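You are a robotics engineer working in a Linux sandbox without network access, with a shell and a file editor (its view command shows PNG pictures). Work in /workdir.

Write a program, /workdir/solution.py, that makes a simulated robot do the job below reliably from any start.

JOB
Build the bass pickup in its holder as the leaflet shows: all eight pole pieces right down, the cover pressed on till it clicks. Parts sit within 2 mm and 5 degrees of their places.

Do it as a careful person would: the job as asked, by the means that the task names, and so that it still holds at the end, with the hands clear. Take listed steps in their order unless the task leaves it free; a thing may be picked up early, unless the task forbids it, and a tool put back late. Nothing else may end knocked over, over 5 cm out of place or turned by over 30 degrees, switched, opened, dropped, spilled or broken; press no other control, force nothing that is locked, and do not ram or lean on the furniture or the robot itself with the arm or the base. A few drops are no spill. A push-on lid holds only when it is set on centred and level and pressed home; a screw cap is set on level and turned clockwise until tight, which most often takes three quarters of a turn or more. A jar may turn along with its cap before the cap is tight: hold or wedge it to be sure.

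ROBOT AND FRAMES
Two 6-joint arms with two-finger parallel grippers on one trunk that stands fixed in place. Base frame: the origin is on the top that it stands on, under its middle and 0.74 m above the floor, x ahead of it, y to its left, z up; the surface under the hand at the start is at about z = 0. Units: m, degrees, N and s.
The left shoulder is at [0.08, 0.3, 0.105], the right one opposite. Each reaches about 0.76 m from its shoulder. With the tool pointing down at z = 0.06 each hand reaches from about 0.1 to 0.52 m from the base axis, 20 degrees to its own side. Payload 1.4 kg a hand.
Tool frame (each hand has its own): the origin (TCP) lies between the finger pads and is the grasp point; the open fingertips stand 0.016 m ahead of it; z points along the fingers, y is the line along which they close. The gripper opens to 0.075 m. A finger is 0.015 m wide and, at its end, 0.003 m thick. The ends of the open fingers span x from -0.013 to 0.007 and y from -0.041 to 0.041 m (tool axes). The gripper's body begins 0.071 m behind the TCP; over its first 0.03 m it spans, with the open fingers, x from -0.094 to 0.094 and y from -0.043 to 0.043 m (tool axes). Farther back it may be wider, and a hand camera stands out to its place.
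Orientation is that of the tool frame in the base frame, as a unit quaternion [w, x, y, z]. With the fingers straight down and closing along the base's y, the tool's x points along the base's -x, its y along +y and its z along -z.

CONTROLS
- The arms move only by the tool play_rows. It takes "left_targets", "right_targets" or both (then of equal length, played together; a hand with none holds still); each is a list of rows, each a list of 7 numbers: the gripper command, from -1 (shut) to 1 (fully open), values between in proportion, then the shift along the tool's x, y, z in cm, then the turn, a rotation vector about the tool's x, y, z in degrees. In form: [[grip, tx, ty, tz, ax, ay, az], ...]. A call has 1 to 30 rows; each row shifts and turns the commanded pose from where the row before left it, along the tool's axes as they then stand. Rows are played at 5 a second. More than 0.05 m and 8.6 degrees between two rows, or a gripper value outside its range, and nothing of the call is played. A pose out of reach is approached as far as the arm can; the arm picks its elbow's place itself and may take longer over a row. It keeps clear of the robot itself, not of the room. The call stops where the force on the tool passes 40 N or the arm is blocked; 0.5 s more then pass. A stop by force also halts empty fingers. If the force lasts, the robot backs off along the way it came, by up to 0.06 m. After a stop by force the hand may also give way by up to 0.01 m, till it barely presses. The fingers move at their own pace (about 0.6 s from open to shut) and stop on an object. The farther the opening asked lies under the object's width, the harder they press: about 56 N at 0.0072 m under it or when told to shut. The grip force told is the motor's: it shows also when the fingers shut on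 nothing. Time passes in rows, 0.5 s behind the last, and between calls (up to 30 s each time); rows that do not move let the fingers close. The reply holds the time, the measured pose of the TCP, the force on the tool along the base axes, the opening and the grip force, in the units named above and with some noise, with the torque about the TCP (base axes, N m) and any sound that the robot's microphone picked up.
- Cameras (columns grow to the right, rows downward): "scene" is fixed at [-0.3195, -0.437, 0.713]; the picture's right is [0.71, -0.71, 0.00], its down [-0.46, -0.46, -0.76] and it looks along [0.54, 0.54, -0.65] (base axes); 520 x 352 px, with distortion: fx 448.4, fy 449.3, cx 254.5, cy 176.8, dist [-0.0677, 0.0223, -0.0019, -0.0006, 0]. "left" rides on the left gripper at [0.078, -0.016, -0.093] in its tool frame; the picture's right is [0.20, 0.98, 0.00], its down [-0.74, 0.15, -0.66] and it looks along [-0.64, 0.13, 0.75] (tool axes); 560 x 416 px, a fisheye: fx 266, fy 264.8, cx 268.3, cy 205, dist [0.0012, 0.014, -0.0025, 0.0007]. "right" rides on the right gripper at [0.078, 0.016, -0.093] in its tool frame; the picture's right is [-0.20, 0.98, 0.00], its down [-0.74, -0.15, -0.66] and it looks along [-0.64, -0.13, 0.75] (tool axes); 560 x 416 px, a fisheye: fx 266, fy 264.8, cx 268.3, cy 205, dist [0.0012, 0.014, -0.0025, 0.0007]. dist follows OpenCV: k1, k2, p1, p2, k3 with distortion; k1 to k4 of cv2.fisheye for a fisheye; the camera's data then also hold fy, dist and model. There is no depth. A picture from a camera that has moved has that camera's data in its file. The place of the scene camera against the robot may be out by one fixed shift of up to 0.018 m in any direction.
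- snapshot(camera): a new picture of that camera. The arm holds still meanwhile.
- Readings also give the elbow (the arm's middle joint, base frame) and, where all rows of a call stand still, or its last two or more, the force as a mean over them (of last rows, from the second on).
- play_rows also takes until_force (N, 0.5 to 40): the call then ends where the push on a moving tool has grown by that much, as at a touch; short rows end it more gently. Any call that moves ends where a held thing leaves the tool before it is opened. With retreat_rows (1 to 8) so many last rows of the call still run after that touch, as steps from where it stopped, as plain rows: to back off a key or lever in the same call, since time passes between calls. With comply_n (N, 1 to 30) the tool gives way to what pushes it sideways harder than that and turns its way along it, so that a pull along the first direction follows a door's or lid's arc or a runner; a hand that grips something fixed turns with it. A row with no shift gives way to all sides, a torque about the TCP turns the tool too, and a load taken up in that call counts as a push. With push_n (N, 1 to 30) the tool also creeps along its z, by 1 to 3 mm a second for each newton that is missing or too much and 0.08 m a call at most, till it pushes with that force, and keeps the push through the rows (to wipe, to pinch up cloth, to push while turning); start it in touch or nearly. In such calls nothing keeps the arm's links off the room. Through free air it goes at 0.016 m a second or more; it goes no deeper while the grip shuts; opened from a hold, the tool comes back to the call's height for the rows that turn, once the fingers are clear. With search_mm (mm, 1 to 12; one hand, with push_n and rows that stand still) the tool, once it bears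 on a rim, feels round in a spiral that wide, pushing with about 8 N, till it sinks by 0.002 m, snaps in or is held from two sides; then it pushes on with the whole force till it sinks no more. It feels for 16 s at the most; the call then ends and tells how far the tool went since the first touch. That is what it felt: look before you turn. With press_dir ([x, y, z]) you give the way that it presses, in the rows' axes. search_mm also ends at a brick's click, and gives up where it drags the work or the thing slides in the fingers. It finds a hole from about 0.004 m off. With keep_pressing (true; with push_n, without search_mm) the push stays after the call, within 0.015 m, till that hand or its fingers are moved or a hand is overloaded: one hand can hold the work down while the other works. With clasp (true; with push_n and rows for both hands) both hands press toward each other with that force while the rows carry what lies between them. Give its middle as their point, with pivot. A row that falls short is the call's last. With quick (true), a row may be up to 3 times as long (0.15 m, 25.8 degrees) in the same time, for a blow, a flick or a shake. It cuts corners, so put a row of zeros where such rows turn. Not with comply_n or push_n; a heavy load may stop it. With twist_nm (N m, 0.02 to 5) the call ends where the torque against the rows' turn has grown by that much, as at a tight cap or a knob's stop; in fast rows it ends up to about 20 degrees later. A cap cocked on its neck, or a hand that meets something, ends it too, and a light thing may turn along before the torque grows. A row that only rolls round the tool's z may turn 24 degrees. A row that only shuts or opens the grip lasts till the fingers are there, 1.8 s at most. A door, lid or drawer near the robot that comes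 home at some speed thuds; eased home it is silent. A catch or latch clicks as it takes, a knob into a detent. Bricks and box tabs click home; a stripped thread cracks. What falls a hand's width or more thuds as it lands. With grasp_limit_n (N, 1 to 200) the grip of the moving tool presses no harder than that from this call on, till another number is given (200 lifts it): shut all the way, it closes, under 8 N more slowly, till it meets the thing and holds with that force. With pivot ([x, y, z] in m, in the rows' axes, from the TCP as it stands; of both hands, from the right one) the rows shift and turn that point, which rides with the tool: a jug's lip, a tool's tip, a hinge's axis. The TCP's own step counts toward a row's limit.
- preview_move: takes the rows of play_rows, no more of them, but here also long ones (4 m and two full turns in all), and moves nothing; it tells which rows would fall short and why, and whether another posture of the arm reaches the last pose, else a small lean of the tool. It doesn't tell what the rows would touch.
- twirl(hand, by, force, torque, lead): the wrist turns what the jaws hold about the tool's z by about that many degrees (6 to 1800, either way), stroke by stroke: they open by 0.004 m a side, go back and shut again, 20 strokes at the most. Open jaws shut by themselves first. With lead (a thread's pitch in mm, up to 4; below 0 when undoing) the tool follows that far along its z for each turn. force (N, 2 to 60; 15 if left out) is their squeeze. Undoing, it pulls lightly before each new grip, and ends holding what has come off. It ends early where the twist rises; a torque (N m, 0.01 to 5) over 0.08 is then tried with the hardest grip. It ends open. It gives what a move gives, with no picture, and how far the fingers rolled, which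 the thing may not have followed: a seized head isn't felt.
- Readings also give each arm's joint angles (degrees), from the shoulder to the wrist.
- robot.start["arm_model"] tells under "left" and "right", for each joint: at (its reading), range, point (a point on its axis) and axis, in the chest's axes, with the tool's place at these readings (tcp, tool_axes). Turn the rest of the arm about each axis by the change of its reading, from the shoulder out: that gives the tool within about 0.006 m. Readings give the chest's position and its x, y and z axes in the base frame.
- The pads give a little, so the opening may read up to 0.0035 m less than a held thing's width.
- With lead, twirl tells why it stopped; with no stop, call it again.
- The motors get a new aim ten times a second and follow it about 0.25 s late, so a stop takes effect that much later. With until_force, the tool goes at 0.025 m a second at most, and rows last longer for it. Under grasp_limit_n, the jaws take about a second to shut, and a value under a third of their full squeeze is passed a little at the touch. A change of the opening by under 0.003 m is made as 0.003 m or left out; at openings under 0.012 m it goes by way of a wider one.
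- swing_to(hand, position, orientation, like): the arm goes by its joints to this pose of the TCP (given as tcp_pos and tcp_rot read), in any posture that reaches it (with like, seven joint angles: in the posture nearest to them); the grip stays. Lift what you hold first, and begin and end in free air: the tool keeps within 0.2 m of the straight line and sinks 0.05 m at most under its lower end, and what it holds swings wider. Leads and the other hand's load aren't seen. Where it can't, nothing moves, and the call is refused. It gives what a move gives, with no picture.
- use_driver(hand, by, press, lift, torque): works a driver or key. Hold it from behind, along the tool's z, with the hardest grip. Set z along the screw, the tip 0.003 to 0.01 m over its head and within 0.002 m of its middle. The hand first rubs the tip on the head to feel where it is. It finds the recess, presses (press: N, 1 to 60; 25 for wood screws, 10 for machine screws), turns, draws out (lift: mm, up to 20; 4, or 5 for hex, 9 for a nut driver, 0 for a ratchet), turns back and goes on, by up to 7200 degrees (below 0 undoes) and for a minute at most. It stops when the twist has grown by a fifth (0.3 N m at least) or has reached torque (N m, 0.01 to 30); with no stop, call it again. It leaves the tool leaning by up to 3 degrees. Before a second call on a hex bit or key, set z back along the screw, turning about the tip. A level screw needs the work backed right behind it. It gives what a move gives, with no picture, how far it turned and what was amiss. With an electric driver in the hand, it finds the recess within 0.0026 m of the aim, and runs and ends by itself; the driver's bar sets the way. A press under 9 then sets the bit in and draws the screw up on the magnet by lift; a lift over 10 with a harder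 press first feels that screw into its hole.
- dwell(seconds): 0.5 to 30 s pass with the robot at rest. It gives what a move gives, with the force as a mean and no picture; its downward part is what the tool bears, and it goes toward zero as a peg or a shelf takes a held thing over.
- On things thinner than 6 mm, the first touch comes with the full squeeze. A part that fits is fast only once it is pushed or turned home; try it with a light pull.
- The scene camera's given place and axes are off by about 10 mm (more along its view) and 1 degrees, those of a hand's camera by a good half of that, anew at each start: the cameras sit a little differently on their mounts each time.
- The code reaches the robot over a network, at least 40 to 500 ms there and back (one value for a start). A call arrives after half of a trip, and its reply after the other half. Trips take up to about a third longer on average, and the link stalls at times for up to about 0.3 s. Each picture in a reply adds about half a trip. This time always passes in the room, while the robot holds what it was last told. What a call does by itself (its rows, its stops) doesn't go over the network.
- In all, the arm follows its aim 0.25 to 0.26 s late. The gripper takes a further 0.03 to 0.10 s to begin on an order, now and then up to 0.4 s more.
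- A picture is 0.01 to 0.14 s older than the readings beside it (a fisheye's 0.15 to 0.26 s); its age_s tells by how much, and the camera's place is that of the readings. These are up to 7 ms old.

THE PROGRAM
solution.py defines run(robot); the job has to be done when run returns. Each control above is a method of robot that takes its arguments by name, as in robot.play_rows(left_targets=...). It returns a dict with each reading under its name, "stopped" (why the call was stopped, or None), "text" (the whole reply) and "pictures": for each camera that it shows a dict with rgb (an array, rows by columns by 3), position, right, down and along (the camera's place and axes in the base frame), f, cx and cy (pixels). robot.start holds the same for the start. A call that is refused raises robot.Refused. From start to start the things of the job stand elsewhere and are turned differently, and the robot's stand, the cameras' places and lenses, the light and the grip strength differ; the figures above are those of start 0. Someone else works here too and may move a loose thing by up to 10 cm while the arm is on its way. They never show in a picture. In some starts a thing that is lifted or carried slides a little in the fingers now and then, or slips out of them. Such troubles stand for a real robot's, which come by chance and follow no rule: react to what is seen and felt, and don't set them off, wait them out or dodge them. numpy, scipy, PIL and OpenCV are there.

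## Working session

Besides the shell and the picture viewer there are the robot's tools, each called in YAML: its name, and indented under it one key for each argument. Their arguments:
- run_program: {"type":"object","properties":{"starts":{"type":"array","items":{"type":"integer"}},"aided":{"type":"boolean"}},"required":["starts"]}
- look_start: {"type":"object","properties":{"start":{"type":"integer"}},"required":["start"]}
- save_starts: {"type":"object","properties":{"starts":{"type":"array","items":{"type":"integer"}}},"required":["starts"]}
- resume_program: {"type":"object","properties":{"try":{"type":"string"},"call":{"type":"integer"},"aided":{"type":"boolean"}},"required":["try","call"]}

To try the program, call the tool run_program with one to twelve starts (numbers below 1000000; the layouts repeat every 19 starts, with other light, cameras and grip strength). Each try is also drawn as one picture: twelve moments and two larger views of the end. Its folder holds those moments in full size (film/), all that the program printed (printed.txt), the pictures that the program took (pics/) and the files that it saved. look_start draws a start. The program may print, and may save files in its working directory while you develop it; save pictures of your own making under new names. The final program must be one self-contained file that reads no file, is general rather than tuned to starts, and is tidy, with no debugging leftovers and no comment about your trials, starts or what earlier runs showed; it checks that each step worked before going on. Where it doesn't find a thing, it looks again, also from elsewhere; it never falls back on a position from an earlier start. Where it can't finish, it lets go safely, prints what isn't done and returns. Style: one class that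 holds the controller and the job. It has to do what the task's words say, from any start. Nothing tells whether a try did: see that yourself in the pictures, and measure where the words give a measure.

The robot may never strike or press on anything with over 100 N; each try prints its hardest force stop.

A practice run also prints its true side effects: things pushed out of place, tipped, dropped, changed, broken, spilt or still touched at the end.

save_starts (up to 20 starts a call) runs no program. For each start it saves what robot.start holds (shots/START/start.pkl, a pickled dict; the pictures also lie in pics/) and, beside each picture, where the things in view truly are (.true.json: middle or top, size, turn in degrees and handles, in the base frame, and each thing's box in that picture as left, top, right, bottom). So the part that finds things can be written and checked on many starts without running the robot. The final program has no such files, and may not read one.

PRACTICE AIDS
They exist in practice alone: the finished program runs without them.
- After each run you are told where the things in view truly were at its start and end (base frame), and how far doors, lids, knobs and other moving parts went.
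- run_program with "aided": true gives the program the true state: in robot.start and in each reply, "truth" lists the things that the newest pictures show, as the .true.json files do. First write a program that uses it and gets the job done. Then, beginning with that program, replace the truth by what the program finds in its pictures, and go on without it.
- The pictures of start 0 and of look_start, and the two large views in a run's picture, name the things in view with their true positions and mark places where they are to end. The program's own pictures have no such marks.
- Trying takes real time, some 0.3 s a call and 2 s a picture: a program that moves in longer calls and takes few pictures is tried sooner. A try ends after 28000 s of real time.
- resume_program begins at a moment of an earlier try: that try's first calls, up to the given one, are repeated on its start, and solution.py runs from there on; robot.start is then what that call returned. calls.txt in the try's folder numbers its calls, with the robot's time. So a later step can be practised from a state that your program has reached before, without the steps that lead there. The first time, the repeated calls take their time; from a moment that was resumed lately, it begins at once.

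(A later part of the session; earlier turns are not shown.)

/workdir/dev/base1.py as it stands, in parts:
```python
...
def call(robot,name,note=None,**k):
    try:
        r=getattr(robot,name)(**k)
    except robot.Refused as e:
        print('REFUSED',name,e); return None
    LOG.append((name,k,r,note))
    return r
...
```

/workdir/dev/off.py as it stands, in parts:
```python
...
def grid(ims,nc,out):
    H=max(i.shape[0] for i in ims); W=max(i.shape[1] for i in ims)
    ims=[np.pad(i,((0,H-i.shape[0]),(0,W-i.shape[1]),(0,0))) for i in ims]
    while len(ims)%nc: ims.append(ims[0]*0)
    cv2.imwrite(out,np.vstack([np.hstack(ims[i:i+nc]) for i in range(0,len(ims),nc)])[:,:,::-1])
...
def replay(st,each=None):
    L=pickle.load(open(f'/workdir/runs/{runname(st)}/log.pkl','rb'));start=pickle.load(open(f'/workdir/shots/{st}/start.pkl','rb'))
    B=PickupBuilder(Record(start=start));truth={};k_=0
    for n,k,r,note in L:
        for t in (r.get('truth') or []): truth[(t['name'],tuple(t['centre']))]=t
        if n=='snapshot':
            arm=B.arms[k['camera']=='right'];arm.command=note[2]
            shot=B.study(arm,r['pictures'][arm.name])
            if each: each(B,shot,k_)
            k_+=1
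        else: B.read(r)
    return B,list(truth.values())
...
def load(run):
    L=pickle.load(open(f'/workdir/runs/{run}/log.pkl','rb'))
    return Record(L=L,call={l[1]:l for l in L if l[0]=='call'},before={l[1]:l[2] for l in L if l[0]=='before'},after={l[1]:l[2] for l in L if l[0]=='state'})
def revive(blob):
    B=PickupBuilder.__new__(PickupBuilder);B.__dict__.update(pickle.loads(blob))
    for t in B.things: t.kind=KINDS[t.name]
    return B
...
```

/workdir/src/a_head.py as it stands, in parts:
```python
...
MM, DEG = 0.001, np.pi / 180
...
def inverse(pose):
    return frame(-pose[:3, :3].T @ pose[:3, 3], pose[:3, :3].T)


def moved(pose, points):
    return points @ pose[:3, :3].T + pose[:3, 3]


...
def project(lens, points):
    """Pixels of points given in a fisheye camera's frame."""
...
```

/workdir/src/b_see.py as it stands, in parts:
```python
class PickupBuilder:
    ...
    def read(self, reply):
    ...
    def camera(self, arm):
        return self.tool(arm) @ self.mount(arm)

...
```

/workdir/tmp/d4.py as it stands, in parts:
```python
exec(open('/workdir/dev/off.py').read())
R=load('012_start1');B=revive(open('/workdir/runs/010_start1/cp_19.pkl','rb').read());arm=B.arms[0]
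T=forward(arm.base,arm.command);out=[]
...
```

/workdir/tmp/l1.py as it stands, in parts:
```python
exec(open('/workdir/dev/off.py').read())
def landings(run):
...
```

View /workdir/tmp/a.png

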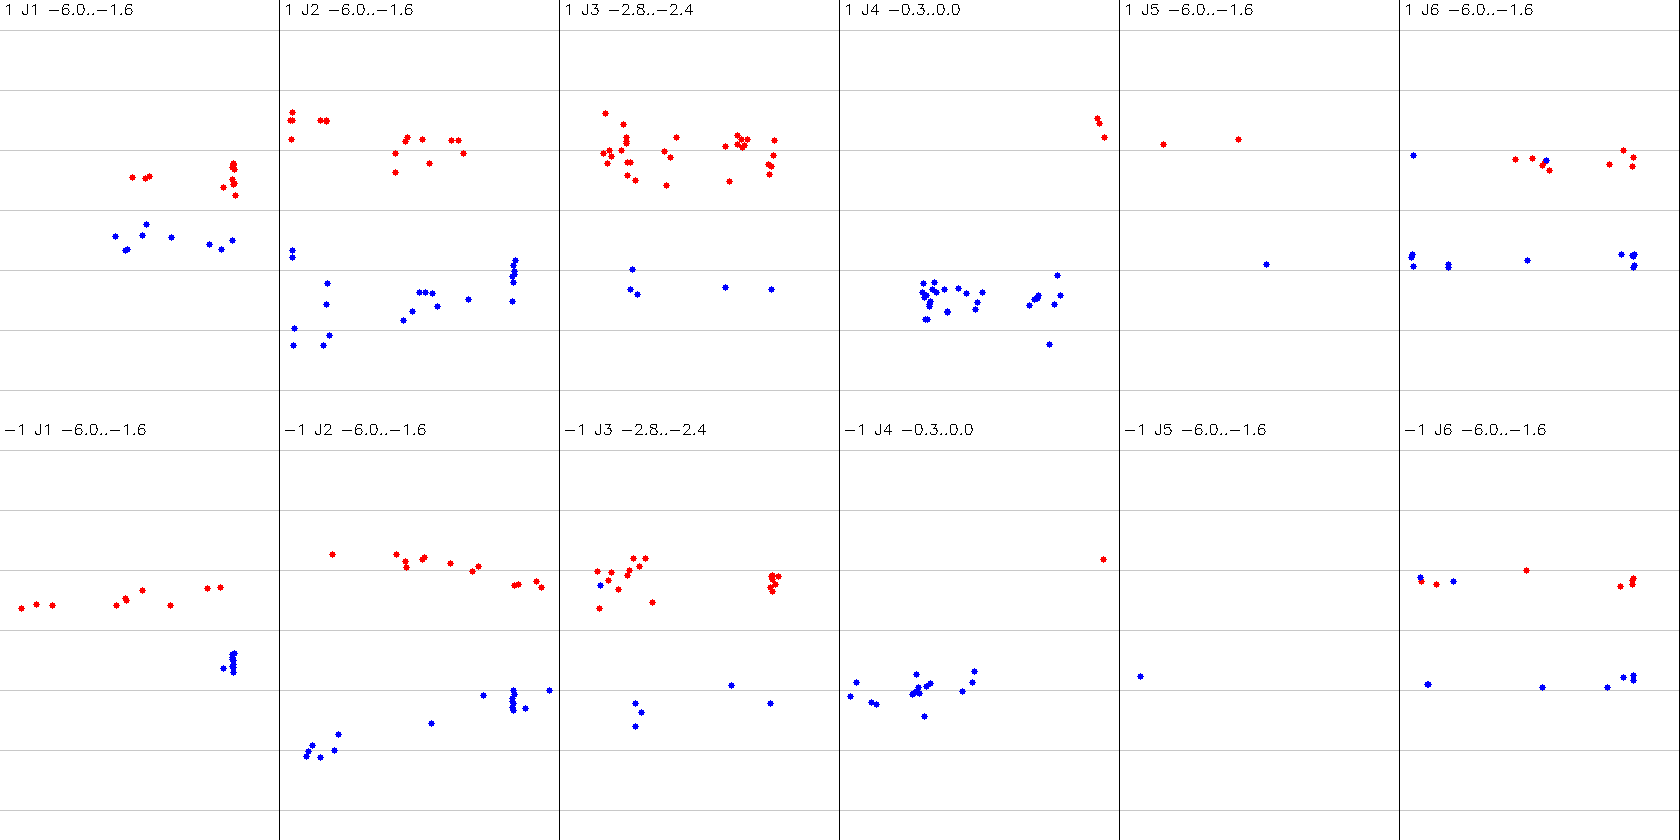

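```bash
cd /workdir && cat > tmp/m1.py <<'E'
exec(open('/workdir/dev/off.py').read())
ims=[]
for run,ns in (('010_start1',None),('014_start1',None)):
    R=load(run)
    for n in sorted(R.after):
        B=revive(R.after[n]);k,r=R.call[n][3:5];arm=B.arms[k['camera']=='right'];C=B.camera(arm);pic=r['pictures'][arm.name]
        p=moved(inverse(C),np.array([0,0,0.05]))
        if np.arctan2(np.hypot(p[0],p[1]),p[2])<0.95 and np.linalg.norm(p)<0.3:
            im=cv2.resize(np.ascontiguousarray(pic['rgb']),None,fx=1.5,fy=1.5,interpolation=cv2.INTER_CUBIC)
            for rr,z,col in ((0.045,0,(0,255,0)),(0.02,0.05,(255,0,0)),(0.02,0.1,(255,0,0)),(0.02,0.15,(255,0,0)),(0.02,0.2,(255,0,0))):
                a=np.arange(24)*15*DEG
                for u in project(pic,moved(inverse(C),np.c_[rr*np.cos(a),rr*np.sin(a),0*a+z])): cv2.circle(im,(int(u[0]*1.5),int(u[1]*1.5)),1,col,-1)
            im=im[::-1,::-1].copy();cv2.putText(im,f'{run} {n}',(5,18),0,0.6,(255,255,0),2);ims.append(im)
print(len(ims));grid(ims[:4],2,'/workdir/tmp/a.png')
E
python3 tmp/m1.py; cat tmp/pl2.py | head -40
```

```text
2
exec(open('dev/off.py').read())
D=pickle.load(open('tmp/surveyed.pkl','rb'))
for st in range(19):
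    B=PickupBuilder.__new__(PickupBuilder);B.__dict__.update(D[st]);H=B.named('holder')[0];txt='';t0=time.time()
    def do(name,parent,off):
        global txt
        seat=Record(parent=parent,offset=frame(off),spared=[parent]);P=[(B.plan(t,seat),t) for t in B.named(name) if t.seat is None]
        if not P: txt+=' none';return
        p,t=min(P,key=lambda a:a[0].cost if a[0] else 1e9)
        txt+=' %s%d/%.0f'%(p.arm.name[0],round(p.lean/DEG),p.cost) if p else ' X(%s %.2f %.2f)'%(name,*B.pose(t)[:2,3])
        B.set_pose(t,B.seat_pose(seat),spread(1,1));t.seat=seat;return t
    pl=do('plate',H,(0,0,NEST_FLOOR));rows=sorted((-ROW,ROW),key=lambda y:moved(B.pose(pl),np.array([0,y,0]))[0])
    cs=[do('coil',pl,(0,y,0.0026)) for y in rows];txt+=' |'
    for c in cs:
        for x in np.arange(-1.5,2)*PITCH: do('pole',c,(x,0,0))
    txt+=' |';do('cover',pl,(0,0,.0026));print(st,'%.3f'%B.pose(H)[1,3],txt,'%.0fs'%(time.time()-t0))
```

View /workdir/tmp/a.png

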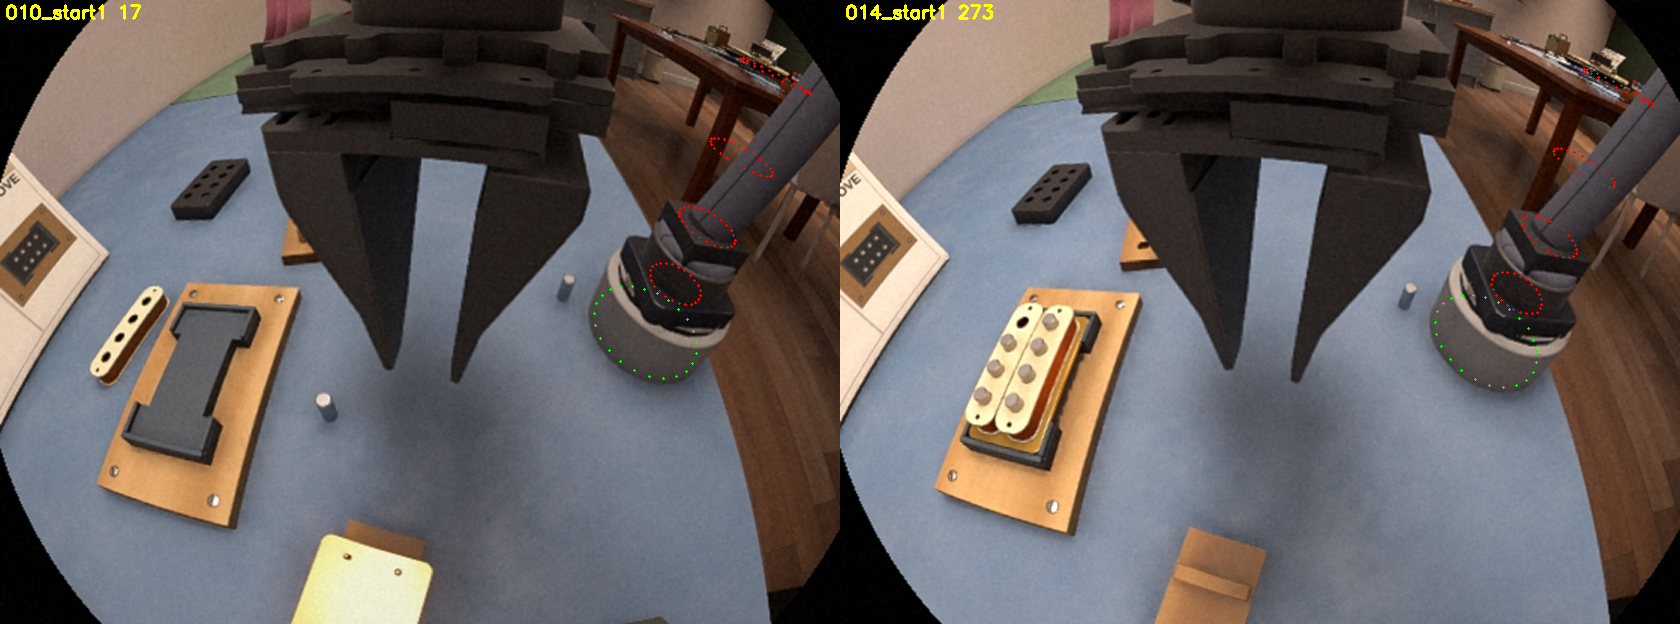

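```bash
cd /workdir && cat > tmp/m2.py <<'E'
exec(open('/workdir/dev/off.py').read())
ims=[]
def draw(B,arm,pic):
    C=B.camera(arm);p=moved(inverse(C),np.array([0,0,0.05]))
    if np.arctan2(np.hypot(p[0],p[1]),p[2])<0.85 and np.linalg.norm(p)<0.3:
        sc=3;im=cv2.resize((255*(np.ascontiguousarray(pic['rgb'])/255)**0.6).astype(np.uint8),None,fx=sc,fy=sc,interpolation=cv2.INTER_CUBIC);a=np.arange(36)*10*DEG
        sq=np.c_[np.cos(a),np.sin(a)];sq=sq/abs(sq).max(1,keepdims=True);ci=np.c_[np.cos(a),np.sin(a)]
        for pts,z,col in ((0.049*ci,0,(0,255,0)),(0.049*ci,0.04,(0,255,0)),(0.033*sq,0.066,(255,255,0)),(0.023*sq,0.108,(255,0,255)),(0.016*ci,0.14,(255,0,0)),(0.016*ci,0.18,(255,0,0))):
            for u in project(pic,moved(inverse(C),np.c_[pts,0*a+z])): cv2.circle(im,(int(u[0]*sc),int(u[1]*sc)),1,col,-1)
        c=(project(pic,moved(inverse(C),np.array([0,0,0.08])))*sc).astype(int);im=np.pad(im,((300,300),(300,300),(0,0)))[c[1]:c[1]+600,c[0]+20:c[0]+580]
        ims.append(im[::-1,::-1].copy())
for st in (0,2,5,9,12):
    replay(st,lambda B,s,k:draw(B,s.arm,s.lens))
print(len(ims));grid(ims[:6],3,'/workdir/tmp/a.png')
E
python3 tmp/m2.py; timeout 500 python3 tmp/pl2.py 2>&1 | tail -3
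```

```text
10
  File "src", line 1196, in plan
  File "src", line 1213, in release_pose
AttributeError: 'types.SimpleNamespace' object has no attribute 'name'
```

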